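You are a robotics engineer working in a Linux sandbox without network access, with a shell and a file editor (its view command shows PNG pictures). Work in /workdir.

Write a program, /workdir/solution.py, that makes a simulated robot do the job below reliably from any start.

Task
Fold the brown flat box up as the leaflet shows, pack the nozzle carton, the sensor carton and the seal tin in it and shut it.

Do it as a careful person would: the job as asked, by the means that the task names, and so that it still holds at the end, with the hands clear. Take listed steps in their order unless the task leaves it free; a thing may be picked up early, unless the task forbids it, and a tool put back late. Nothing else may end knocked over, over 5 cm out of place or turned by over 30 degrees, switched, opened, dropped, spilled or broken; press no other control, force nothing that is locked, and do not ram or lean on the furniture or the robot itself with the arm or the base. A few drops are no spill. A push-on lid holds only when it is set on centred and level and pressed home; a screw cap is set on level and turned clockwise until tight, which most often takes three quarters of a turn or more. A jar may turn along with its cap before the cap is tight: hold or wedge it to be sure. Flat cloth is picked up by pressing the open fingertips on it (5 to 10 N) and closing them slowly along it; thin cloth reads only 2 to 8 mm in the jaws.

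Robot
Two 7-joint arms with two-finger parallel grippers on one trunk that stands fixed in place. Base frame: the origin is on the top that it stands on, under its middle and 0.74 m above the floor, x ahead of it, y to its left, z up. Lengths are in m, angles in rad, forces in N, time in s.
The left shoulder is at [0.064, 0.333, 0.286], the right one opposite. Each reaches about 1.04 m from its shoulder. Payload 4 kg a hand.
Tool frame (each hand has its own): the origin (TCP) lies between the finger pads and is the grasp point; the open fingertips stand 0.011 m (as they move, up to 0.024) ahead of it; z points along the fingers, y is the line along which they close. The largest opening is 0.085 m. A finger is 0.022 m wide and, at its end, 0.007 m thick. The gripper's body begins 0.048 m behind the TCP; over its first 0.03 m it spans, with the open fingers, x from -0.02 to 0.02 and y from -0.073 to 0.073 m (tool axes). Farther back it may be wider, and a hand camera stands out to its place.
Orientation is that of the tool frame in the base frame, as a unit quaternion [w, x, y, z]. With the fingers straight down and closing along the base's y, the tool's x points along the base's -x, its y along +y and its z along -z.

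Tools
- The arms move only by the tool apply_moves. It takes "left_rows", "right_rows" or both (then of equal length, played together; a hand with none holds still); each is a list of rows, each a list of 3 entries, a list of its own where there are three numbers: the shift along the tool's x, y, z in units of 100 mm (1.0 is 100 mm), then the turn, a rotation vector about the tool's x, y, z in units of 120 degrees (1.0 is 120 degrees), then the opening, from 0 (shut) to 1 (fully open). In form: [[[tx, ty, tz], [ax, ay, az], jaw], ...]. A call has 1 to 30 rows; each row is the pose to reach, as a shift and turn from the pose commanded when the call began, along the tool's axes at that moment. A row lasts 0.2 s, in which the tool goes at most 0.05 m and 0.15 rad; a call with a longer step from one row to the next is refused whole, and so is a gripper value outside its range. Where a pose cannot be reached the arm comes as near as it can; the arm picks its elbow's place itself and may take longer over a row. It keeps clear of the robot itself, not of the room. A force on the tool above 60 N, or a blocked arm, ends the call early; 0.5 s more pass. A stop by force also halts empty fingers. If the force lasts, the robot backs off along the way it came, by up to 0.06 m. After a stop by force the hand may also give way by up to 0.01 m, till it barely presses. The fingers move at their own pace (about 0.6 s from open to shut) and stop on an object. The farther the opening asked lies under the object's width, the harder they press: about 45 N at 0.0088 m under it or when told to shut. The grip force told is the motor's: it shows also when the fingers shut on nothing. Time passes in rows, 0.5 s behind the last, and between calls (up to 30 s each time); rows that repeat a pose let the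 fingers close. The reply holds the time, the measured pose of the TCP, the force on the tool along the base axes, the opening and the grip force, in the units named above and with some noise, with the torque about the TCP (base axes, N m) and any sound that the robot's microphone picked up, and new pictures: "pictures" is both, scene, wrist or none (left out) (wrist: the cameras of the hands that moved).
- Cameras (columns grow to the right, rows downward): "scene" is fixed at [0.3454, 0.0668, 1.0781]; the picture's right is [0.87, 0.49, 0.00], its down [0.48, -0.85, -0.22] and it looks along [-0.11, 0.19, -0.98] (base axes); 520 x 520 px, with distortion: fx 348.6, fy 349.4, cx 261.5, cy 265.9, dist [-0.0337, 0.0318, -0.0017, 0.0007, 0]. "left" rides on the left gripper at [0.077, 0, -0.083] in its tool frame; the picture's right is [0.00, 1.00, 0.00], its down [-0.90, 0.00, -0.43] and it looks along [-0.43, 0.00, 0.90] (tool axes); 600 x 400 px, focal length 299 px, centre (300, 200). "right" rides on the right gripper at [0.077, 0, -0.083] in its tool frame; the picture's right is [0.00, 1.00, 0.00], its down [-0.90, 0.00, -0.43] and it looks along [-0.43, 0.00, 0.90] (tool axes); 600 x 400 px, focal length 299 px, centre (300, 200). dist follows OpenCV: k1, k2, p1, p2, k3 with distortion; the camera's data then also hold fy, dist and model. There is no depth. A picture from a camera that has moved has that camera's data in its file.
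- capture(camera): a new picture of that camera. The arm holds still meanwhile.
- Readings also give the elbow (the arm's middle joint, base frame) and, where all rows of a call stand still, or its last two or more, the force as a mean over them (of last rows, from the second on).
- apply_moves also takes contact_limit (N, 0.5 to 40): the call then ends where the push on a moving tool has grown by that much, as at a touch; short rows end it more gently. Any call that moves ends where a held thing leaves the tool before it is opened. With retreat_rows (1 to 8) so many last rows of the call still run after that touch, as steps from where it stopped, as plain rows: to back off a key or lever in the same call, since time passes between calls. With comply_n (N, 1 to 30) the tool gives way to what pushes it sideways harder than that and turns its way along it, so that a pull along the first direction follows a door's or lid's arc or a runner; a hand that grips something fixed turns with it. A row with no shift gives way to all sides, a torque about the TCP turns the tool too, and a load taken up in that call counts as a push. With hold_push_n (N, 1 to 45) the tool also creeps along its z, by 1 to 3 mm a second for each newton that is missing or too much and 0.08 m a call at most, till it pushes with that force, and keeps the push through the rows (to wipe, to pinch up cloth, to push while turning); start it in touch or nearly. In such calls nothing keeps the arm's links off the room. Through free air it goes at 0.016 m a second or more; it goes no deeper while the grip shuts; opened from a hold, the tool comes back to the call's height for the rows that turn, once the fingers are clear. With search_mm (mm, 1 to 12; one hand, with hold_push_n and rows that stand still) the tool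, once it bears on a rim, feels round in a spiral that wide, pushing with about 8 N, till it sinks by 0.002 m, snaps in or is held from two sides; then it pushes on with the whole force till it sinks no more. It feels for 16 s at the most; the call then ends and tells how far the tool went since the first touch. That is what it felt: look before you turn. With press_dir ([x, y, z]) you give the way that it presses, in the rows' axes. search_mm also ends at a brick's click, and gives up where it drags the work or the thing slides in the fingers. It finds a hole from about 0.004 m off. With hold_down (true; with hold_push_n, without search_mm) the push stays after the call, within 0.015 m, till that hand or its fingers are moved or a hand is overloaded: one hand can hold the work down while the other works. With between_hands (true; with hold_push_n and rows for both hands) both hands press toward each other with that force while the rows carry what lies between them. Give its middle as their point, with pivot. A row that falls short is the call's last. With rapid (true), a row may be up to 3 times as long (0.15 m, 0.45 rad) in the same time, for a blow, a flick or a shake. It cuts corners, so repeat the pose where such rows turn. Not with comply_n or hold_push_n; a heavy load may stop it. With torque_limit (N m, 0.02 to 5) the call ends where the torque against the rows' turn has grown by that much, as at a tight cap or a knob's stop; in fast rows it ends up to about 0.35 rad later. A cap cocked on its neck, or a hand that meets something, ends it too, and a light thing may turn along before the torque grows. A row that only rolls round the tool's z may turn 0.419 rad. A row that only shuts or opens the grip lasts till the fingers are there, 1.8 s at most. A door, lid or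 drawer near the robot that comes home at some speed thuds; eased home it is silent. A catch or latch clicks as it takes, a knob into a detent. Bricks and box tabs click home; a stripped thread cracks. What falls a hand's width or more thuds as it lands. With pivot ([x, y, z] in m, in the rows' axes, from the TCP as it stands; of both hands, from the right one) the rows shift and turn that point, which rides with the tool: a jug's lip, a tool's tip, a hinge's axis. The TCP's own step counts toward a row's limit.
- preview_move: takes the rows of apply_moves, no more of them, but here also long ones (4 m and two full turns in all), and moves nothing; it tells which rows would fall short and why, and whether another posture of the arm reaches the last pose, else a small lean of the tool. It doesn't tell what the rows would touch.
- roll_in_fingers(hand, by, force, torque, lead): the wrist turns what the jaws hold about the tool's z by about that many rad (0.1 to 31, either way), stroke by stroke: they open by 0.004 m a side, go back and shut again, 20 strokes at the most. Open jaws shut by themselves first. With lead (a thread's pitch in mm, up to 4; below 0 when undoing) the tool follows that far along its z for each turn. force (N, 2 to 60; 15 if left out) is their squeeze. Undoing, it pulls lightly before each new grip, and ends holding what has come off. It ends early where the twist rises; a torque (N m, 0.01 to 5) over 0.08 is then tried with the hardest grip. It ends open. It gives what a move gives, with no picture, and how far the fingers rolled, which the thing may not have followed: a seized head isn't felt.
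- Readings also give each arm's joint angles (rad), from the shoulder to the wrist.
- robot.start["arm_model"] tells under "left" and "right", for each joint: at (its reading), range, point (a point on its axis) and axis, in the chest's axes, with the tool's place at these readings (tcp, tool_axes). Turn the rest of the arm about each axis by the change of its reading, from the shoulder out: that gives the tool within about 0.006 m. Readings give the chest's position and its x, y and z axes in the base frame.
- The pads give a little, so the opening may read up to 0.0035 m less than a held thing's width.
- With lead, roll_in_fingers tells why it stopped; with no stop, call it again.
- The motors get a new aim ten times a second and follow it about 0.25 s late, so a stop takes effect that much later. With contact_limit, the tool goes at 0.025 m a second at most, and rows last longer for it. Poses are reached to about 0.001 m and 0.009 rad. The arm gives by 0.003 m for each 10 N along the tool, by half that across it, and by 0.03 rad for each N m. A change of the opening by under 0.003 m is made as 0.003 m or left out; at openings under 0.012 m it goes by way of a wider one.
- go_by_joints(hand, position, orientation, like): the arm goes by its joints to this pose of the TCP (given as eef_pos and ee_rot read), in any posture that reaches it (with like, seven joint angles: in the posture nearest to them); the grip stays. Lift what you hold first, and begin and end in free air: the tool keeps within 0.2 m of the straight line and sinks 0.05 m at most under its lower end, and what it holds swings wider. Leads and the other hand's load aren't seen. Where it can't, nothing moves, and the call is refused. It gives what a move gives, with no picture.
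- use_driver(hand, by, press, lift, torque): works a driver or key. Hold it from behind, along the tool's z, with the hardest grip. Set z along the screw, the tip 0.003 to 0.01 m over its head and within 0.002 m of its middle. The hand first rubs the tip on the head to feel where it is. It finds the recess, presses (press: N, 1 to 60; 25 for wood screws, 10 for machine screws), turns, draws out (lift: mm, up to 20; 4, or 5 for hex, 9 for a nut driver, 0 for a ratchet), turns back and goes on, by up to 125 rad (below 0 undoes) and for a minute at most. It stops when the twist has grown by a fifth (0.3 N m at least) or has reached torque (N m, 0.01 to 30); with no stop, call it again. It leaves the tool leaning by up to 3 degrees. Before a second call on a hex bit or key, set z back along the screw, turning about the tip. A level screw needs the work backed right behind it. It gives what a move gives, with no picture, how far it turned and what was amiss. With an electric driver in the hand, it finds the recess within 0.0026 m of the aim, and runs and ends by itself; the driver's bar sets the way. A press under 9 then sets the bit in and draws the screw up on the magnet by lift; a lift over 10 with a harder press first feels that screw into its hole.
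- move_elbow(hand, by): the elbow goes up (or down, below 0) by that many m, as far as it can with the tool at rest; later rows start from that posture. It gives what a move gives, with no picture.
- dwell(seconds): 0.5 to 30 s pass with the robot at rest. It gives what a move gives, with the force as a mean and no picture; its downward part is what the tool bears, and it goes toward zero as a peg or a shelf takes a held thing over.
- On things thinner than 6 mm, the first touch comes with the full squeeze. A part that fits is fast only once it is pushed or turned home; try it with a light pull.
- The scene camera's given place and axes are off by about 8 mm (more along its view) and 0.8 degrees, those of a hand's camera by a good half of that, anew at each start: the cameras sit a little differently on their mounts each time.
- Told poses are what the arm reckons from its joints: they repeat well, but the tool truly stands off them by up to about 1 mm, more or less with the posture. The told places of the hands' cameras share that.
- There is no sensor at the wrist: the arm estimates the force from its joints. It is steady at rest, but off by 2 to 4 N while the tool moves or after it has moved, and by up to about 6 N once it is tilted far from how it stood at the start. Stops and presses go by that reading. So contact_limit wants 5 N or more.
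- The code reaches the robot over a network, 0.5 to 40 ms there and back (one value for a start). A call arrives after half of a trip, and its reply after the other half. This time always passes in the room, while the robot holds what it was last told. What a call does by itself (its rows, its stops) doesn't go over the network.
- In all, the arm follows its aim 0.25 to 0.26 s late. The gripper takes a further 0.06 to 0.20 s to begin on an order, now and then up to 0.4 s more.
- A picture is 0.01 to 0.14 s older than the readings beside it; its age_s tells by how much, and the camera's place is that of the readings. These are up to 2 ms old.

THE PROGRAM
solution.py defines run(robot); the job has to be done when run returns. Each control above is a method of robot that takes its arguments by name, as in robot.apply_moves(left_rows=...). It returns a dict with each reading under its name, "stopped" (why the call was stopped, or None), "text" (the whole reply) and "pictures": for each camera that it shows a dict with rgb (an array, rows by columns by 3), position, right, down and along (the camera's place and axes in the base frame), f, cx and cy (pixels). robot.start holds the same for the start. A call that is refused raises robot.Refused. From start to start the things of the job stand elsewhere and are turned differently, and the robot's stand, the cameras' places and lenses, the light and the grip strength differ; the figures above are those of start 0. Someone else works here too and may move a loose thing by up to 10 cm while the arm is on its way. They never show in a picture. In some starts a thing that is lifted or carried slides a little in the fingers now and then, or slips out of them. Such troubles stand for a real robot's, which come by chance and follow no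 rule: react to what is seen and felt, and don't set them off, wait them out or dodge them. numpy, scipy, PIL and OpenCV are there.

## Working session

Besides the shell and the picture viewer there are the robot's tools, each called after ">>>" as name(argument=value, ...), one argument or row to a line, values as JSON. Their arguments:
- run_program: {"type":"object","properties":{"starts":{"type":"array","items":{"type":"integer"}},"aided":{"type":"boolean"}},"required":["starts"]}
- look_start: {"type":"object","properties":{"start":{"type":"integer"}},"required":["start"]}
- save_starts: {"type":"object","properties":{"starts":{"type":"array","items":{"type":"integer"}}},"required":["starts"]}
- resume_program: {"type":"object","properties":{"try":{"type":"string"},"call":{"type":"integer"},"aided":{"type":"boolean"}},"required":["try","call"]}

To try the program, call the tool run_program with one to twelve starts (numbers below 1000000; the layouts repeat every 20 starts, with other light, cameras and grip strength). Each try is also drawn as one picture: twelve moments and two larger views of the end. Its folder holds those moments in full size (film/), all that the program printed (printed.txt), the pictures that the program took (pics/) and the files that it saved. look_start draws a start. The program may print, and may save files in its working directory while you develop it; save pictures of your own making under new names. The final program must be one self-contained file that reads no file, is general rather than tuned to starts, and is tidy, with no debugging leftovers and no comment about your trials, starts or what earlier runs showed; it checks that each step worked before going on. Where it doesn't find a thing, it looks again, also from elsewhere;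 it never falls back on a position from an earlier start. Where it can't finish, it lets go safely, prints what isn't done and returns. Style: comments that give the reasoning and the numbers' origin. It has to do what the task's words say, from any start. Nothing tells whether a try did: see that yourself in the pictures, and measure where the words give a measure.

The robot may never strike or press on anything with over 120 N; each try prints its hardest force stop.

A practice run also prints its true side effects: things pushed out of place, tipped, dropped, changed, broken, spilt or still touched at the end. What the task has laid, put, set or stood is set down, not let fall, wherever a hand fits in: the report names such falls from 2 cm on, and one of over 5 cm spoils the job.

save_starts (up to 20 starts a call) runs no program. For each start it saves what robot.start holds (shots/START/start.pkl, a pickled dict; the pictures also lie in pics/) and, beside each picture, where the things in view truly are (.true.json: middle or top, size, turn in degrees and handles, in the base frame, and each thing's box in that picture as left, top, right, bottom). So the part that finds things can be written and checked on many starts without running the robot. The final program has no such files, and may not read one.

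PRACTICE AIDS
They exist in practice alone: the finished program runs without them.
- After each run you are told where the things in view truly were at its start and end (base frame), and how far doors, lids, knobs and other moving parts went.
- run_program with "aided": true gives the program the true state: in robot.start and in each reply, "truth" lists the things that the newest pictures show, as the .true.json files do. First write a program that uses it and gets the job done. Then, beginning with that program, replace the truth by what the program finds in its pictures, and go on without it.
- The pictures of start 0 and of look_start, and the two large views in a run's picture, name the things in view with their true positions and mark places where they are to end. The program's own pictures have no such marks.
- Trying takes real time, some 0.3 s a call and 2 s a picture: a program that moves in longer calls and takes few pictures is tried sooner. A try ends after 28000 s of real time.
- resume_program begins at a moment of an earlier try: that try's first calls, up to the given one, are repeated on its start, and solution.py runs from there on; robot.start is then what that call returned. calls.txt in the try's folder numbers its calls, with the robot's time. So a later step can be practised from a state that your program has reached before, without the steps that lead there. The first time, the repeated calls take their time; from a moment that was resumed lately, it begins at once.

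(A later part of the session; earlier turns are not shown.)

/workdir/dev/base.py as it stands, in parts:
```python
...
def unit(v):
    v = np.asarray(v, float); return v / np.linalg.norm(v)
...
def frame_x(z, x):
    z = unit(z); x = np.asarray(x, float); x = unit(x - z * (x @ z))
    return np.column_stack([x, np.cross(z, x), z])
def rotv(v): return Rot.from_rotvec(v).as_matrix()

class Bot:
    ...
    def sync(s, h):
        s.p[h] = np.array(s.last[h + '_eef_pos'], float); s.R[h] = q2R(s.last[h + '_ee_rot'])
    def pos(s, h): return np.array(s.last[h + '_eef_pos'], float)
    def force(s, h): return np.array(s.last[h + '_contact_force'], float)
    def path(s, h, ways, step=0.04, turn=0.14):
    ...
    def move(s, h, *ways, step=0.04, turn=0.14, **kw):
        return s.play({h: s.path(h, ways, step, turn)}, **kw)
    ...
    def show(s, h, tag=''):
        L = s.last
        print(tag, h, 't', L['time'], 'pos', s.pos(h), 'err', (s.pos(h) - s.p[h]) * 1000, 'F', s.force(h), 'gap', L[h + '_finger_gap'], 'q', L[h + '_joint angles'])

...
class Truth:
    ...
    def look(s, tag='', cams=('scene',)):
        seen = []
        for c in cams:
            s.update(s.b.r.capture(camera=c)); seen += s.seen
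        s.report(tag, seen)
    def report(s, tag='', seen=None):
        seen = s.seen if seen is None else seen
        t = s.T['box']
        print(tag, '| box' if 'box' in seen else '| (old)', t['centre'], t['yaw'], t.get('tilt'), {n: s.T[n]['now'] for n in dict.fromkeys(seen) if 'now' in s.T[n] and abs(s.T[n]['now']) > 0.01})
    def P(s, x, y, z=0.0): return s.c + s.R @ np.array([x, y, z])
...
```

```bash
cd /workdir; cat $(ls -d runs/* | tail -1)/printed.txt | cut -c1-170 | head -16
```

```text
after 20 s | box [0.151, -0.007, 0.001] -173.0 0 {'left side': 7.7, 'back wall': 0.2, 'left back ear': 0.1, 'right side': 0.1, 'right back ear': 0.1, 'lid': -0.1}
 right t 69.3 pos [ 0.1191 -0.0611  0.0272] err [ 2.0881  0.1661 -1.8   ] F [ 4.1  1.1 32.3] gap 0.0 q [1.054, 0.572, -0.372, 2.506, 1.655, 0.187, 1.709]
 left t 74.4 pos [0.2546 0.0494 0.049 ] err [-4.8485 -1.1303  0.5784] F [0.5 0.8 1.2] gap 0.0 q [-0.058, 1.187, -1.44, 2.271, 1.393, 1.005, 2.424]
 right t 74.4 pos [ 0.1156 -0.0629  0.0271] err [-1.4119 -1.6339 -1.9   ] F [-2.  -0.1 31.5] gap 0.0 q [1.058, 0.572, -0.368, 2.51, 1.634, 0.176, 1.728]
pushed | box [0.145, -0.009, 0.002] -172.0 0 {'left side': 0.4, 'back wall': 0.2, 'left front ear': 0.1, 'right side': 0.1, 'right back ear': 0.2, 'left back ear': 0.2, '
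released | box [0.145, -0.009, 0.002] -172.0 0 {'back wall': 0.2, 'left side': 0.4, 'left front ear': 0.1, 'right side': 0.1, 'right back ear': 0.2, 'left back ear': 0.2,
 left t 79.1 pos [0.2386 0.0476 0.0535] err [-3.9612 -0.9764  0.0784] F [ 2.   1.  -0.1] gap 0.0 q [-0.024, 1.164, -1.449, 2.299, 1.396, 0.995, 2.358]
 right t 79.1 pos [ 0.1157 -0.0629  0.0271] err [-1.3119 -1.6339 -1.9   ] F [-2.   0.  31.4] gap 0.0 q [1.058, 0.572, -0.368, 2.51, 1.634, 0.176, 1.728]
pushed | box [0.145, -0.009, 0.002] -172.0 0 {'left side': 0.4, 'back wall': 0.2, 'left front ear': 0.1, 'right side': 0.2, 'right back ear': 0.2, 'left back ear': 0.2, '
released | box [0.145, -0.009, 0.002] -172.0 0 {'back wall': 0.2, 'left side': 0.4, 'left front ear': 0.1, 'right side': 0.2, 'right back ear': 0.2, 'left back ear': 0.2,
 left t 84.5 pos [0.2283 0.0465 0.0539] err [-4.3274 -0.927   0.4784] F [1.5 1.7 0.6] gap 0.0 q [-0.002, 1.162, -1.456, 2.316, 1.408, 0.997, 2.309]
 right t 84.5 pos [ 0.1157 -0.0628  0.0271] err [-1.3119 -1.5339 -1.9   ] F [-1.9  0.1 31.4] gap 0.0 q [1.058, 0.572, -0.368, 2.51, 1.634, 0.176, 1.728]
pushed | box [0.145, -0.009, 0.002] -172.0 0 {'left side': 0.4, 'back wall': 0.2, 'left front ear': 0.1, 'right side': 0.2, 'right back ear': 0.2, 'left back ear': 0.2, '
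released | box [0.145, -0.009, 0.002] -172.0 0 {'back wall': 0.2, 'left side': 0.4, 'left front ear': 0.1, 'right side': 0.2, 'right back ear': 0.2, 'left back ear': 0.2,
 left t 90.4 pos [0.2182 0.0454 0.054 ] err [-4.4937 -0.8777  0.5784] F [1.  1.9 0.7] gap 0.0 q [0.026, 1.147, -1.447, 2.335, 1.419, 0.981, 2.262]
 right t 90.4 pos [ 0.1158 -0.0628  0.0271] err [-1.2119 -1.5339 -1.9   ] F [-1.9  0.  31.3] gap 0.0 q [1.058, 0.572, -0.368, 2.51, 1.634, 0.176, 1.728]
```

```bash
cd /workdir; cat runs/008_start9/calls.txt | cut -c1-100 | tail -32 | paste - - - -; head -5 runs/009_start9/calls.txt
```

```text
17 29.5 s apply_moves	18 30.4 s apply_moves	19 31.4 s apply_moves	20 32.3 s apply_moves
21 33.2 s apply_moves	22 34.1 s apply_moves	23 35.1 s apply_moves	24 36.0 s apply_moves
25 36.9 s apply_moves	26 37.9 s apply_moves	27 38.8 s apply_moves	28 39.7 s apply_moves
29 40.7 s apply_moves	30 41.6 s apply_moves	31 42.7 s apply_moves	32 42.8 s capture
33 43.9 s apply_moves	34 44.0 s capture	35 45.1 s apply_moves	36 45.1 s capture
37 46.3 s apply_moves	38 46.3 s capture	39 47.4 s apply_moves	40 47.5 s capture
41 49.0 s apply_moves	42 49.0 s capture	43 51.0 s apply_moves	44 51.0 s capture
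45 52.9 s apply_moves	46 53.0 s capture	47 55.1 s apply_moves	48 55.1 s capture
1 5.6 s apply_moves
2 8.2 s apply_moves
3 13.5 s apply_moves
4 14.8 s apply_moves
5 16.0 s apply_moves
```

>>> resume_program(
  try="runs/008_start9",
  call=48,
  aided=true,
)

```text
start 9: the program ran to its end; ended at 208 s after 35 calls; force stops 0; side effects: kit box is still touched; picture: runs/010_start9/film.png
truly, at the start (base frame, m): brown flat box middle [0.153, -0.007, 0.002], turned -173.0 degrees; nozzle carton middle [0.187, 0.333, 0.01], turned -164.0 degrees; brown flat box inside top [0.153, -0.009, 0.003], turned -173.0 degrees; sensor carton middle [0.31, -0.507, 0.01], turned 53.0 degrees; seal tin middle [0.104, 0.237, 0.01], turned -148.0 degrees; leaflet middle [0.439, 0.006, 0.133], turned -87.0 degrees; brown flat box left back ear middle [0.275, -0.099, 0.002], turned to 0.0 degrees (shut 90.0, open 0.0); brown flat box left lid wing middle [0.277, -0.205, 0.002], turned to 0.0 degrees (shut 90.0, open 0.0); brown flat box left side middle [0.264, 0.006, 0.002], turned to 0.0 degrees (shut 90.0, open 0.0); brown flat box left front ear middle [0.251, 0.112, 0.002], turned to -0.0 degrees (shut 90.0, open 0.0); brown flat box lid middle [0.177, -0.213, 0.002], turned to 0.0 degrees (shut 90.0, open 0.0); brown flat box back wall middle [0.165, -0.113, 0.002], turned to -0.0 degrees (shut 90.0, open 0.0); brown flat box lid flap middle [0.188, -0.309, 0.002], turned to 0.0 degrees (shut 90.0, open 0.0)
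truly, at the end (base frame, m): brown flat box middle [0.147, -0.008, 0.001], turned -172.0 degrees; nozzle carton middle [0.187, 0.333, 0.01], turned -164.0 degrees; brown flat box inside top [0.147, -0.01, 0.003], turned -172.0 degrees; sensor carton middle [0.31, -0.507, 0.01], turned 53.0 degrees; seal tin middle [0.104, 0.237, 0.01], turned -148.0 degrees; brown flat box left side middle [0.254, 0.007, 0.014], turned to 30.6 degrees (shut 90.0, open 0.0); brown flat box back wall middle [0.162, -0.113, 0.002], turned to 0.2 degrees (shut 90.0, open 0.0); brown flat box left front ear middle [0.239, 0.113, 0.014], turned to -0.0 degrees (shut 90.0, open 0.0); brown flat box right side middle [0.037, -0.023, 0.002], turned to 0.2 degrees (shut 90.0, open 0.0); brown flat box right back ear middle [0.052, -0.128, 0.002], turned to 0.3 degrees (shut 90.0, open 0.0); leaflet middle [0.439, 0.006, 0.133], turned -87.0 degrees; brown flat box left back ear middle [0.268, -0.098, 0.014], turned to 0.1 degrees (shut 90.0, open 0.0); brown flat box front wall middle [0.133, 0.097, 0.002], turned to 0.1 degrees (shut 90.0, open 0.0); brown flat box lid middle [0.176, -0.213, 0.002], turned to -0.2 degrees (shut 90.0, open 0.0); brown flat box right front ear middle [0.022, 0.083, 0.002], turned to -0.0 degrees (shut 90.0, open 0.0); brown flat box right lid wing middle [0.076, -0.23, 0.002], turned to -0.0 degrees (shut 90.0, open 0.0)
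truly, parts that move: brown flat box left back ear turns from 90 (shut) to 0 (open) degrees: 0 at the start, 0 to 0.1 on the way, 0.1 at the end; brown flat box left lid wing turns from 90 (shut) to 0 (open) degrees: 0 at the start, 0 to 0 on the way, 0 at the end; brown flat box left side turns from 90 (shut) to 0 (open) degrees: 0 at the start, 0 to 63.9 on the way, 30.6 at the end; brown flat box left front ear turns from 90 (shut) to 0 (open) degrees: -0 at the start, -0 to -0 on the way, -0 at the end; brown flat box lid turns from 90 (shut) to 0 (open) degrees: 0 at the start, -0.2 to 0 on the way, -0.2 at the end; brown flat box back wall turns from 90 (shut) to 0 (open) degrees: -0 at the start, -0 to 0.2 on the way, 0.2 at the end; brown flat box lid flap turns from 90 (shut) to 0 (open) degrees: 0 at the start, 0 to 0 on the way, 0 at the end; brown flat box right side turns from 90 (shut) to 0 (open) degrees: 0.1 at the start, 0.1 to 0.2 on the way, 0.2 at the end
 0.0541] err [ 0.8063 -0.2777  0.6784] F [0.9 1.  0.2] gap 0.0 q [0.023, 1.147, -1.449, 2.328, 1.417, 0.993, 2.269]
 right t 100.2 pos [ 0.117  -0.0614  0.0272] err [-0.0119 -0.1339 -1.8   ] F [-0.9  1.7 31.8] gap 0.0 q [1.04, 0.576, -0.391, 2.506, 1.632, 0.19, 1.731]
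pushed | box [0.147, -0.008, 0.001] -172.0 0 {'left side': 30.7, 'back wall': 0.2, 'right side': 0.2, 'right back ear': 0.2, 'front wall': 0.2, 'left back ear': 0.1, 'lid': -0.2}
released | box [0.147, -0.008, 0.001] -172.0 0 {'left side': 30.7, 'back wall': 0.2, 'right side': 0.2, 'right back ear': 0.2, 'left back ear': 0.1, 'front wall': 0.2, 'lid': -0.2}
 left t 106.5 pos [0.2144 0.0455 0.0514] err [-0.3467  0.1418  0.9784] F [0.8 0.9 0.4] gap 0.0 q [0.049, 1.145, -1.44, 2.346, 1.44, 0.984, 2.22]
 right t 106.5 pos [ 0.117  -0.0614  0.0272] err [-0.0119 -0.1339 -1.8   ] F [-1.   1.7 31.9] gap 0.0 q [1.04, 0.576, -0.391, 2.506, 1.632, 0.19, 1.731]
pushed | box [0.147, -0.008, 0.001] -172.0 0 {'left side': 30.7, 'back wall': 0.2, 'right side': 0.2, 'right back ear': 0.2, 'front wall': 0.2, 'left back ear': 0.1, 'lid': -0.2}
released | box [0.147, -0.008, 0.001] -172.0 0 {'left side': 30.7, 'back wall': 0.2, 'right side': 0.2, 'right back ear': 0.2, 'left back ear': 0.1, 'front wall': 0.2, 'lid': -0.2}
 left t 113.5 pos [0.2097 0.045  0.0455] err [-0.0799  0.2165  1.0784] F [-0.3  0.7  2.3] gap 0.0 q [0.068, 1.159, -1.426, 2.358, 1.471, 0.984, 2.182]
 right t 113.5 pos [ 0.1171 -0.0614  0.0272] err [ 0.0881 -0.1339 -1.8   ] F [-1.   1.6 31.9] gap 0.0 q [1.04, 0.576, -0.391, 2.506, 1.634, 0.19, 1.731]
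pushed | box [0.147, -0.008, 0.001] -172.0 0 {'left side': 30.7, 'back wall': 0.2, 'right side': 0.2, 'right back ear': 0.2, 'front wall': 0.2, 'left back ear': 0.1, 'lid': -0.2}
released | box [0.147, -0.008, 0.001] -172.0 0 {'left side': 30.7, 'back wall': 0.2, 'right side': 0.2, 'right back ear': 0.2, 'left back ear': 0.1, 'front wall': 0.2, 'lid': -0.2}
after 30 s | box [0.147, -0.008, 0.001] -172.0 0 {'left side': 30.6, 'back wall': 0.2, 'right side': 0.2, 'right back ear': 0.2, 'left back ear': 0.1, 'front wall': 0.1, 'lid': -0.2}
after 30 s | box [0.147, -0.008, 0.001] -172.0 0 {'left side': 30.6, 'back wall': 0.2, 'right side': 0.2, 'right back ear': 0.3, 'left back ear': 0.1, 'front wall': 0.1, 'lid': -0.2}
after 30 s | box [0.147, -0.008, 0.001] -172.0 0 {'left side': 30.6, 'back wall': 0.2, 'right side': 0.2, 'right back ear': 0.3, 'left back ear': 0.1, 'front wall': 0.1, 'lid': -0.2}
```

```bash
cd /workdir; cat $(ls -d runs/* | tail -1)/printed.txt | cut -c1-120 | head -18
```

```text
after 20 s | box [0.151, -0.007, 0.001] -173.0 0 {'left side': 20.7, 'back wall': 0.2, 'right side': 0.1, 'left back ear
 right t 79.3 pos [ 0.1197 -0.0601  0.0274] err [ 2.6881  1.1661 -1.6   ] F [ 3.6  3.4 29.9] gap 0.0 q [1.038, 0.578, -0
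 left t 84.2 pos [0.2624 0.051  0.05  ] err [2.9515 0.4697 1.5784] F [6.  2.  3.8] gap 0.0 q [-0.065, 1.183, -1.443, 2.2
 right t 84.2 pos [ 0.1169 -0.0614  0.0272] err [-0.1119 -0.1339 -1.8   ] F [-1.   1.7 31.8] gap 0.0 q [1.04, 0.576, -0.
pushed | box [0.147, -0.008, 0.001] -172.0 0 {'left side': 63.9, 'back wall': 0.2, 'right side': 0.1, 'right back ear': 
released | box [0.147, -0.008, 0.001] -172.0 0 {'left side': 30.7, 'back wall': 0.2, 'right side': 0.2, 'right back ear'
 left t 88.9 pos [0.2427 0.0488 0.0538] err [0.1388 0.2236 0.3784] F [1.2 2.  0.5] gap 0.0 q [-0.026, 1.171, -1.457, 2.2
 right t 88.9 pos [ 0.1169 -0.0614  0.0272] err [-0.1119 -0.1339 -1.8   ] F [-1.1  1.6 31.7] gap 0.0 q [1.04, 0.576, -0.
pushed | box [0.147, -0.008, 0.001] -172.0 0 {'left side': 30.7, 'back wall': 0.2, 'right side': 0.2, 'right back ear': 
released | box [0.147, -0.008, 0.001] -172.0 0 {'left side': 30.7, 'back wall': 0.2, 'right side': 0.2, 'right back ear'
 left t 94.2 pos [0.2329 0.0471 0.054 ] err [ 0.2726 -0.327   0.5784] F [0.6 0.6 0.1] gap 0.0 q [-0.002, 1.159, -1.454, 
 right t 94.2 pos [ 0.1169 -0.0614  0.0272] err [-0.1119 -0.1339 -1.8   ] F [-1.1  1.6 31.7] gap 0.0 q [1.04, 0.576, -0.
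pushed | box [0.147, -0.008, 0.001] -172.0 0 {'left side': 30.7, 'back wall': 0.2, 'right side': 0.2, 'right back ear': 
released | box [0.147, -0.008, 0.001] -172.0 0 {'left side': 30.7, 'back wall': 0.2, 'right side': 0.2, 'right back ear'
 left t 100.2 pos [0.2235 0.046  0.0541] err [ 0.8063 -0.2777  0.6784] F [0.9 1.  0.2] gap 0.0 q [0.023, 1.147, -1.449, 
 right t 100.2 pos [ 0.117  -0.0614  0.0272] err [-0.0119 -0.1339 -1.8   ] F [-0.9  1.7 31.8] gap 0.0 q [1.04, 0.576, -0
pushed | box [0.147, -0.008, 0.001] -172.0 0 {'left side': 30.7, 'back wall': 0.2, 'right side': 0.2, 'right back ear': 
released | box [0.147, -0.008, 0.001] -172.0 0 {'left side': 30.7, 'back wall': 0.2, 'right side': 0.2, 'right back ear'
```

```bash
cd /workdir && cat > dev/t3.py <<'EOF'
def run(robot):
    b = Bot(robot); T = Truth(b)
    R0 = rotv([0, 0, np.radians(-172.4)]); c0 = np.array([0.147, -0.008, 0])
    P = lambda x, y, z: c0 + R0 @ np.array([x, y, z])
    V = lambda x, y, z=0: R0 @ np.array([x, y, z], float)
    R = frame_x(unit(V(0.1, 0.2, -1)), V(0, -1))
    zt = R[:, 2]
    def tip(x, z): return (P(x - 0.007, -0.04, z) - zt * 0.024, R)
    def at(a):
        t = np.radians(a)
        if a < 85: return tip(-0.0865 - 0.049 * np.cos(t) - 0.0015, max(0.003, 0.049 * np.sin(t) - 0.012))
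        return tip(-0.0865 - 0.037 * np.cos(t) - 0.0015 * np.sin(t), 0.0015 + 0.037 * np.sin(t) - 0.0015 * np.cos(t))
    b.move('left', tip(-0.06, 0.05), tip(-0.145, 0.05), tip(-0.145, 0.01), step=0.02)
    for top in [90, 110, 130, 150, 165, 175]:
        b.move('left', *[at(a) for a in range(25, top + 1, 5)], (None,), step=0.005)
        T.look('pushed', ('left',)); print('    F', b.force('left'), b.force('right'), b.pos('left') - b.p['left'])
        b.move('left', *[at(a) for a in range(top, 24, -10)], (None,), step=0.01)
        T.look('released', ('left',))
EOF
cat dev/base.py dev/t3.py > solution.py; tail -1 runs/010_start9/calls.txt
sed -i "s/print(tag, '| box' if 'box' in seen else '| (old)', t\['centre'\], t\['yaw'\], t.get('tilt'), {n: s.T\[n\]\['now'\] for n in dict.fromkeys(seen) if 'now' in s.T\[n\] and abs(s.T\[n\]\['now'\]) > 0.01})/print(tag, '| box' if 'box' in seen else '| (old)', t['centre'], t['yaw'], t.get('tilt'), {n: s.T[n]['now'] for n in dict.fromkeys(seen) if 'now' in s.T[n] and abs(s.T[n]['now']) > 0.9})/" dev/base.py;  cat dev/base.py dev/t3.py > solution.py
```

```text
83 207.7 s capture
```

>>> resume_program(
  try="runs/010_start9",
  call=83,
  aided=true,
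)

```text
start 9: the program ran to its end; ended at 265 s after 27 calls; force stops 0; side effects: kit box is still touched; picture: runs/011_start9/film.png
truly, at the start (base frame, m): brown flat box middle [0.153, -0.007, 0.002], turned -173.0 degrees; nozzle carton middle [0.187, 0.333, 0.01], turned -164.0 degrees; brown flat box inside top [0.153, -0.009, 0.003], turned -173.0 degrees; sensor carton middle [0.31, -0.507, 0.01], turned 53.0 degrees; seal tin middle [0.104, 0.237, 0.01], turned -148.0 degrees; leaflet middle [0.439, 0.006, 0.133], turned -87.0 degrees; brown flat box left back ear middle [0.275, -0.099, 0.002], turned to 0.0 degrees (shut 90.0, open 0.0); brown flat box left lid wing middle [0.277, -0.205, 0.002], turned to 0.0 degrees (shut 90.0, open 0.0); brown flat box left side middle [0.264, 0.006, 0.002], turned to 0.0 degrees (shut 90.0, open 0.0); brown flat box left front ear middle [0.251, 0.112, 0.002], turned to -0.0 degrees (shut 90.0, open 0.0); brown flat box lid middle [0.177, -0.213, 0.002], turned to 0.0 degrees (shut 90.0, open 0.0); brown flat box back wall middle [0.165, -0.113, 0.002], turned to -0.0 degrees (shut 90.0, open 0.0); brown flat box lid flap middle [0.188, -0.309, 0.002], turned to 0.0 degrees (shut 90.0, open 0.0)
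truly, at the end (base frame, m): brown flat box middle [0.147, -0.008, 0.001], turned -172.0 degrees; nozzle carton middle [0.187, 0.333, 0.01], turned -164.0 degrees; brown flat box inside top [0.147, -0.01, 0.003], turned -172.0 degrees; sensor carton middle [0.31, -0.507, 0.01], turned 53.0 degrees; seal tin middle [0.104, 0.237, 0.01], turned -148.0 degrees; brown flat box left front ear middle [0.236, 0.107, 0.026], turned to -37.2 degrees (shut 90.0, open 0.0); brown flat box left side middle [0.233, 0.004, 0.026], turned to 89.4 degrees (shut 90.0, open 0.0); brown flat box back wall middle [0.162, -0.113, 0.002], turned to 0.3 degrees (shut 90.0, open 0.0); brown flat box right side middle [0.037, -0.024, 0.002], turned to 0.3 degrees (shut 90.0, open 0.0); brown flat box right back ear middle [0.052, -0.128, 0.002], turned to 0.3 degrees (shut 90.0, open 0.0); brown flat box left back ear middle [0.263, -0.093, 0.026], turned to -37.2 degrees (shut 90.0, open 0.0); brown flat box front wall middle [0.132, 0.097, 0.002], turned to 0.0 degrees (shut 90.0, open 0.0); leaflet middle [0.439, 0.006, 0.133], turned -87.0 degrees; brown flat box lid middle [0.176, -0.213, 0.002], turned to -0.3 degrees (shut 90.0, open 0.0); brown flat box wall top middle [0.128, 0.125, 0.002], turned to -0.0 degrees (shut 90.0, open 0.0); brown flat box right front ear middle [0.022, 0.083, 0.002], turned to -0.0 degrees (shut 90.0, open 0.0)
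truly, parts that move: brown flat box left back ear turns from 90 (shut) to 0 (open) degrees: 0 at the start, -77.1 to 0.1 on the way, -37.2 at the end; brown flat box left lid wing turns from 90 (shut) to 0 (open) degrees: 0 at the start, 0 to 0 on the way, 0 at the end; brown flat box left side turns from 90 (shut) to 0 (open) degrees: 0 at the start, 0 to 160.7 on the way, 89.4 at the end; brown flat box left front ear turns from 90 (shut) to 0 (open) degrees: -0 at the start, -77.1 to -0 on the way, -37.2 at the end; brown flat box lid turns from 90 (shut) to 0 (open) degrees: 0 at the start, -0.3 to 0 on the way, -0.3 at the end; brown flat box back wall turns from 90 (shut) to 0 (open) degrees: -0 at the start, -0 to 0.3 on the way, 0.3 at the end; brown flat box lid flap turns from 90 (shut) to 0 (open) degrees: 0 at the start, 0 to 0 on the way, 0 at the end; brown flat box right side turns from 90 (shut) to 0 (open) degrees: 0.1 at the start, 0.1 to 0.3 on the way, 0.3 at the end
pushed | box [0.147, -0.008, 0.001] -172.0 0 {'left side': 94.3}
    F [ 3.6  2.7 -1.1] [-0.5  1.3 31.7] [0.0002 0.0004 0.0001]
released | box [0.147, -0.008, 0.001] -172.0 0 {'left side': 46.7}
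pushed | box [0.147, -0.008, 0.001] -172.0 0 {'left side': 109.6}
    F [ 4.8  1.1 -0.3] [-0.4  1.3 31.6] [0.0008 0.0002 0.0003]
released | box [0.147, -0.008, 0.001] -172.0 0 {'left side': 55.4}
pushed | box [0.147, -0.008, 0.001] -172.0 0 {'left side': 125.5}
    F [4.  1.2 1. ] [-0.6  1.4 31.6] [0.0011 0.0003 0.0016]
released | box [0.147, -0.008, 0.001] -172.0 0 {'left side': 64.4}
pushed | box [0.147, -0.008, 0.001] -172.0 0 {'left side': 140.0, 'left front ear': -10.1, 'left back ear': -10.1}
    F [ 6.1  3.6 11.8] [-0.4  1.3 31.6] [ 0.0017 -0.      0.0039]
released | box [0.147, -0.008, 0.001] -172.0 0 {'left side': 73.9}
pushed | box [0.147, -0.008, 0.001] -172.0 0 {'left side': 150.8, 'left front ear': -41.6, 'left back ear': -41.5}
    F [ 5.8  4.2 19. ] [-0.5  1.2 31.7] [0.0021 0.     0.0075]
released | box [0.147, -0.008, 0.001] -172.0 0 {'left side': 82.8, 'left front ear': -22.8, 'left back ear': -22.8}
pushed | box [0.147, -0.008, 0.001] -172.0 0 {'left front ear': -77.1, 'left side': 160.7, 'left back ear': -77.1}
    F [ 4.6  4.1 24.2] [-0.6  1.2 31.7] [ 0.001  -0.0002  0.0084]
released | box [0.147, -0.008, 0.001] -172.0 0 {'left front ear': -37.2, 'left side': 89.4, 'left back ear': -37.2}
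```

```bash
cd /workdir && cat > dev/t4.py <<'EOF'
def run(robot):
    b = Bot(robot); T = Truth(b)
    b.move('right', ([0.35, -0.45, 0.40],))
    R = frame_x(-Z, [1, 0, 0])
    R = frame_x(-Z, [0, 1, 0])
    b.move('left', ([0.25, 0.05, 0.30], R, 0), ([0.2, 0.0, 0.10], R, 0))
    b.show('left')
    def pv(h, ways, tag):
        rows = b.rows(h, b.path(h, ways, step=0.01)[:30])
        r = robot.preview_move(**{h + '_rows': rows})
        print(tag, {k: v for k, v in r.items() if k not in ('pictures', 'text')}, r['text'])
    pv('left', [([0.0, 0.0, 0.10],)], 'to the mast')
    r = b.move('left', ([0.0, 0.0, 0.10],), step=0.01, contact_limit=10)
    print(r['text'])
    b.sync('left')
    b.move('left', ([0.2, 0.0, 0.10],),)
    b.move('left', ([0.2, -0.15, 0.06],),)
    pv('left', [([0.06, -0.33, 0.06],)], 'to the right base')
    r = b.move('left', ([0.06, -0.33, 0.06],), step=0.01, contact_limit=10)
    print(r['text'])
EOF
cat dev/base.py dev/t4.py > solution.py
```

```text
(no output)
```

>>> run_program(
  starts=[9],
  aided=true,
)

```text
start 9: the program ran to its end; ended at 22 s after 8 calls; force stops 0; side effects: none; picture: runs/012_start9/film.png
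truly, at the start (base frame, m): brown flat box middle [0.153, -0.007, 0.002], turned -173.0 degrees; nozzle carton middle [0.187, 0.333, 0.01], turned -164.0 degrees; brown flat box inside top [0.153, -0.009, 0.003], turned -173.0 degrees; sensor carton middle [0.31, -0.507, 0.01], turned 53.0 degrees; seal tin middle [0.104, 0.237, 0.01], turned -148.0 degrees; leaflet middle [0.439, 0.006, 0.133], turned -87.0 degrees; brown flat box left back ear middle [0.275, -0.099, 0.002], turned to 0.0 degrees (shut 90.0, open 0.0); brown flat box left lid wing middle [0.277, -0.205, 0.002], turned to 0.0 degrees (shut 90.0, open 0.0); brown flat box left side middle [0.264, 0.006, 0.002], turned to 0.0 degrees (shut 90.0, open 0.0); brown flat box left front ear middle [0.251, 0.112, 0.002], turned to -0.0 degrees (shut 90.0, open 0.0); brown flat box lid middle [0.177, -0.213, 0.002], turned to 0.0 degrees (shut 90.0, open 0.0); brown flat box back wall middle [0.165, -0.113, 0.002], turned to -0.0 degrees (shut 90.0, open 0.0); brown flat box lid flap middle [0.188, -0.309, 0.002], turned to 0.0 degrees (shut 90.0, open 0.0)
truly, at the end (base frame, m): brown flat box middle [0.153, -0.007, 0.002], turned -173.0 degrees; nozzle carton middle [0.187, 0.333, 0.01], turned -164.0 degrees; brown flat box inside top [0.153, -0.009, 0.003], turned -173.0 degrees; sensor carton middle [0.31, -0.507, 0.01], turned 53.0 degrees; seal tin middle [0.104, 0.237, 0.01], turned -148.0 degrees; brown flat box right lid wing middle [0.077, -0.227, 0.002], turned to 0.0 degrees (shut 90.0, open 0.0); brown flat box lid middle [0.177, -0.213, 0.002], turned to 0.0 degrees (shut 90.0, open 0.0); brown flat box lid flap middle [0.188, -0.309, 0.002], turned to 0.0 degrees (shut 90.0, open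 0.0); brown flat box back wall middle [0.165, -0.113, 0.002], turned to -0.0 degrees (shut 90.0, open 0.0); brown flat box right back ear middle [0.055, -0.125, 0.002], turned to 0.0 degrees (shut 90.0, open 0.0); brown flat box left lid wing middle [0.277, -0.205, 0.002], turned to 0.0 degrees (shut 90.0, open 0.0); brown flat box left back ear middle [0.275, -0.099, 0.002], turned to 0.0 degrees (shut 90.0, open 0.0); brown flat box right side middle [0.043, -0.02, 0.002], turned to 0.0 degrees (shut 90.0, open 0.0); brown flat box left side middle [0.264, 0.006, 0.002], turned to 0.0 degrees (shut 90.0, open 0.0); brown flat box front wall middle [0.141, 0.099, 0.002], turned to -0.0 degrees (shut 90.0, open 0.0); brown flat box right front ear middle [0.031, 0.087, 0.002], turned to -0.0 degrees (shut 90.0, open 0.0)
truly, parts that move: brown flat box left back ear turns from 90 (shut) to 0 (open) degrees: 0 at the start, 0 to 0 on the way, 0 at the end; brown flat box left lid wing turns from 90 (shut) to 0 (open) degrees: 0 at the start, 0 to 0 on the way, 0 at the end; brown flat box left side turns from 90 (shut) to 0 (open) degrees: 0 at the start, 0 to 0 on the way, 0 at the end; brown flat box left front ear turns from 90 (shut) to 0 (open) degrees: -0 at the start, -0 to -0 on the way, -0 at the end; brown flat box lid turns from 90 (shut) to 0 (open) degrees: 0 at the start, 0 to 0 on the way, 0 at the end; brown flat box back wall turns from 90 (shut) to 0 (open) degrees: -0 at the start, -0 to -0 on the way, -0 at the end; brown flat box lid flap turns from 90 (shut) to 0 (open) degrees: 0 at the start, 0 to 0 on the way, 0 at the end; brown flat box front wall turns from 90 (shut) to 0 (open) degrees: -0 at the start, -0 to -0 on the way, -0 at the end
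 0.002]], 'moves': 'turns', 'axis': [-0.11, 0.99, 0.0], 'pivot': [0.095, -0.222, 0.002], 'now': 0.0, 'shut_open': [90.0, 0.0]}, {'name': 'brown flat box right back ear', 'centre': [0.055, -0.125, 0.002], 'handles': [[0.061, -0.145, 0.002]], 'moves': 'turns', 'axis': [-0.99, -0.11, 0.0], 'pivot': [0.051, -0.097, 0.002], 'now': 0.0, 'shut_open': [90.0, 0.0]}, {'name': 'brown flat box lid flap', 'centre': [0.188, -0.309, 0.002], 'handles': [[0.189, -0.321, 0.002]], 'moves': 'turns', 'axis': [-0.99, -0.11, 0.0], 'pivot': [0.185, -0.289, 0.002], 'now': 0.0, 'shut_open': [90.0, 0.0]}, {'name': 'brown flat box left side', 'centre': [0.264, 0.006, 0.002], 'moves': 'turns', 'axis': [0.11, -0.99, 0.0], 'pivot': [0.239, 0.003, 0.002], 'now': 0.0, 'shut_open': [90.0, 0.0]}, {'name': 'brown flat box right side', 'centre': [0.043, -0.02, 0.002], 'moves': 'turns', 'axis': [-0.11, 0.99, 0.0], 'pivot': [0.067, -0.017, 0.002], 'now': 0.0, 'shut_open': [90.0, 0.0]}, {'name': 'brown flat box front wall', 'centre': [0.141, 0.099, 0.002], 'moves': 'turns', 'axis': [0.99, 0.11, 0.0], 'pivot': [0.144, 0.074, 0.002], 'now': -0.0, 'shut_open': [90.0, 0.0]}, {'name': 'brown flat box left front ear', 'centre': [0.251, 0.112, 0.002], 'handles': [[0.239, 0.134, 0.002]], 'moves': 'turns', 'axis': [0.99, 0.11, 0.0], 'pivot': [0.255, 0.083, 0.002], 'now': -0.0, 'shut_open': [90.0, 0.0]}]} left hand would fall short: row 13, 14, 15, 16, 17, 18, 19, 20, 21, 22, 23 (row 13: the arm would meet the robot's body; short by 0.006 m and 0.0 rad; no clear posture reaches the last pose from here)
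time: 21.8
left_eef_pos: [0.1244, -0.247, 0.06]
left_ee_rot: [0.0, 0.707, 0.707, 0.0]
left_contact_force: [1.7, 1.5, 0.4]
left_torque: [-0.13, 0.15, 0.02]
left_finger_gap: 0.0
left_finger_force: 16.6
left_joint angles: [0.965, 1.23, -1.22, 1.283, 1.134, 1.354, 2.573]
left_elbow: [0.293, 0.0111, 0.4318]
left hand out of reach, approached as far as the arm can: row 13 (row 13: the arm would meet the robot's body; short by 0.006 m and 0.0 rad)
right_eef_pos: [0.3498, -0.4497, 0.4]
right_ee_rot: [-0.001, 0.0, 1.0, -0.001]
right_contact_force: [0.5, 0.9, 0.4]
right_torque: [-0.04, 0.04, -0.01]
right_finger_gap: 0.0851
right_finger_force: 0.0
right_joint angles: [-1.609, 0.412, -1.756, 1.536, 0.408, 1.677, 3.025]
right_elbow: [0.0409, -0.4919, 0.674]
left joints allow a turn about the tool's z of: [0.0, -0.175]
chest position: [-0.0, 0.0003, 0.2858]
chest axes: [[1.0, 0.0, 0.0], [0.0, 1.0, 0.0], [0.0, 0.0, 1.0]]
```

```bash
cd /workdir; cat $(ls -d runs/* | tail -1)/printed.txt | cut -c1-700 | grep -v -E "^(right_|chest|left_torque|left_finger)" | head -24
```

```text
 left t 7.3 pos [0.1994 0.0007 0.0993] err [-0.6  0.7 -0.7] F [0.5 1.4 2.5] gap 0.0 q [0.346, 0.984, -1.41, 2.07, 1.1, 1.178, 2.438]
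to the mast {'stopped': None, 'left hand would fall short': "row 14, 15, 16, 17, 18, 19, 20 (row 14: the arm would meet the robot's body; short by 0.005 m and 0.0 rad; no clear posture reaches the last pose from here)", 'truth': [{'name': 'brown flat box', 'centre': [0.153, -0.007, 0.002], 'size': [0.173, 0.163, 0.003], 'yaw': -173.0, 'tilt': 0, 'foot_top_z': [0.0, 0.003]}, {'name': 'nozzle carton', 'centre': [0.187, 0.333, 0.01], 'size': [0.075, 0.044, 0.02], 'yaw': -164.0, 'tilt': 0, 'foot_top_z': [0.0, 0.02]}, {'name': 'brown flat box inside', 'top': [0.153, -0.009, 0.003], 'size': [0.146, 0.126], 'yaw': -173.0}, {'name': 'sensor carton', 'centre': [0.31, -0.507, 0.01], 'size': [0.085, 0.
time: 13.3
left_eef_pos: [0.0649, 0.0001, 0.0997]
left_ee_rot: [0.001, 0.707, 0.707, 0.001]
left_contact_force: [2.3, -0.3, 0.7]
left_joint angles: [0.709, 0.897, -1.37, 2.154, 1.054, 1.08, 2.053]
left_elbow: [0.3141, 0.1269, 0.553]
left hand out of reach, approached as far as the arm can: row 14 (row 14: the arm would meet the robot's body; short by 0.005 m and 0.0 rad)
left joints allow a turn about the tool's z of: [0.0, 0.0]
to the right base {'stopped': None, 'left hand would fall short': "row 13, 14, 15, 16, 17, 18, 19, 20, 21, 22, 23 (row 13: the arm would meet the robot's body; short by 0.006 m and 0.0 rad; no clear posture reaches the last pose from here)", 'truth': [{'name': 'brown flat box', 'centre': [0.153, -0.007, 0.002], 'size': [0.173, 0.163, 0.003], 'yaw': -173.0, 'tilt': 0, 'foot_top_z': [0.0, 0.003]}, {'name': 'nozzle carton', 'centre': [0.187, 0.333, 0.01], 'size': [0.075, 0.044, 0.02], 'yaw': -164.0, 'tilt': 0, 'foot_top_z': [0.0, 0.02]}, {'name': 'brown flat box inside', 'top': [0.153, -0.009, 0.003], 'size': [0.146, 0.126], 'yaw': -173.0}, {'name': 'sensor carton',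 'centre': [0.31, -0.507, 0.0
time: 21.8
left_eef_pos: [0.1244, -0.247, 0.06]
left_ee_rot: [0.0, 0.707, 0.707, 0.0]
left_contact_force: [1.7, 1.5, 0.4]
left_joint angles: [0.965, 1.23, -1.22, 1.283, 1.134, 1.354, 2.573]
left_elbow: [0.293, 0.0111, 0.4318]
left hand out of reach, approached as far as the arm can: row 13 (row 13: the arm would meet the robot's body; short by 0.006 m and 0.0 rad)
left joints allow a turn about the tool's z of: [0.0, -0.175]
```

```bash
cd /workdir && cat > dev/ortho.py <<'EOF'
import pickle, numpy as np, cv2, json, glob
def project(cam, P):
    d = P - np.asarray(cam['position'])
    z = d @ np.asarray(cam['along']); z = np.where(z > 1e-3, z, np.nan)
    x = d @ np.asarray(cam['right']) / z; y = d @ np.asarray(cam['down']) / z
    k1, k2, p1, p2, k3 = cam.get('dist', [0] * 5)
    r2 = x * x + y * y; g = 1 + k1 * r2 + k2 * r2 ** 2 + k3 * r2 ** 3
    xd = x * g + 2 * p1 * x * y + p2 * (r2 + 2 * x * x); yd = y * g + p1 * (r2 + 2 * y * y) + 2 * p2 * x * y
    return np.stack([cam['f'] * xd + cam['cx'], cam.get('fy', cam['f']) * yd + cam['cy']], -1)
if __name__ == '__main__':
    tiles = []
    res = 0.003
    for i in range(20):
        s = pickle.load(open(f'shots/{i}/start.pkl', 'rb')); cam = s['pictures']['scene']
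        xs = np.arange(0.75, -0.55, -res); ys = np.arange(0.85, -0.85, -res)
        X, Y = np.meshgrid(xs, ys, indexing='ij')
        uv = np.nan_to_num(project(cam, np.stack([X, Y, 0 * X], -1)), nan=-5).astype(np.float32)
        im = cv2.remap(cam['rgb'], uv[..., 0], uv[..., 1], cv2.INTER_LINEAR)
        im = np.clip(im * 1.4, 0, 255).astype(np.uint8)
        px = lambda x, y: (int((0.85 - y) / res), int((0.75 - x) / res))
        for x in np.arange(-0.4, 0.7, 0.2): cv2.line(im, px(x, 0.85), px(x, -0.85), (255, 255, 0), 1); cv2.putText(im, '%.1f' % x, px(x, 0.85), 0, 0.4, (255, 255, 0))
        for p in [(0, 0), (0.06, 0.33), (0.06, -0.33)]: cv2.circle(im, px(*p), int(0.046 / res), (255, 0, 0), 1)
        cv2.putText(im, str(i), (60, 30), 0, 1, (255, 0, 0), 2)
        tiles.append(im)
    for k, idx in enumerate([[0, 2, 10, 11, 13, 15, 1, 3, 4], [5, 6, 7, 8, 9, 12, 14, 16, 17]]):
        W = np.vstack([np.hstack([tiles[j] for j in idx[r * 3:r * 3 + 3]]) for r in range(3)])
        cv2.imwrite(f'/tmp/o{k}.png', W[..., ::-1])
EOF
python3 dev/ortho.py
```

```text
(no output)
```

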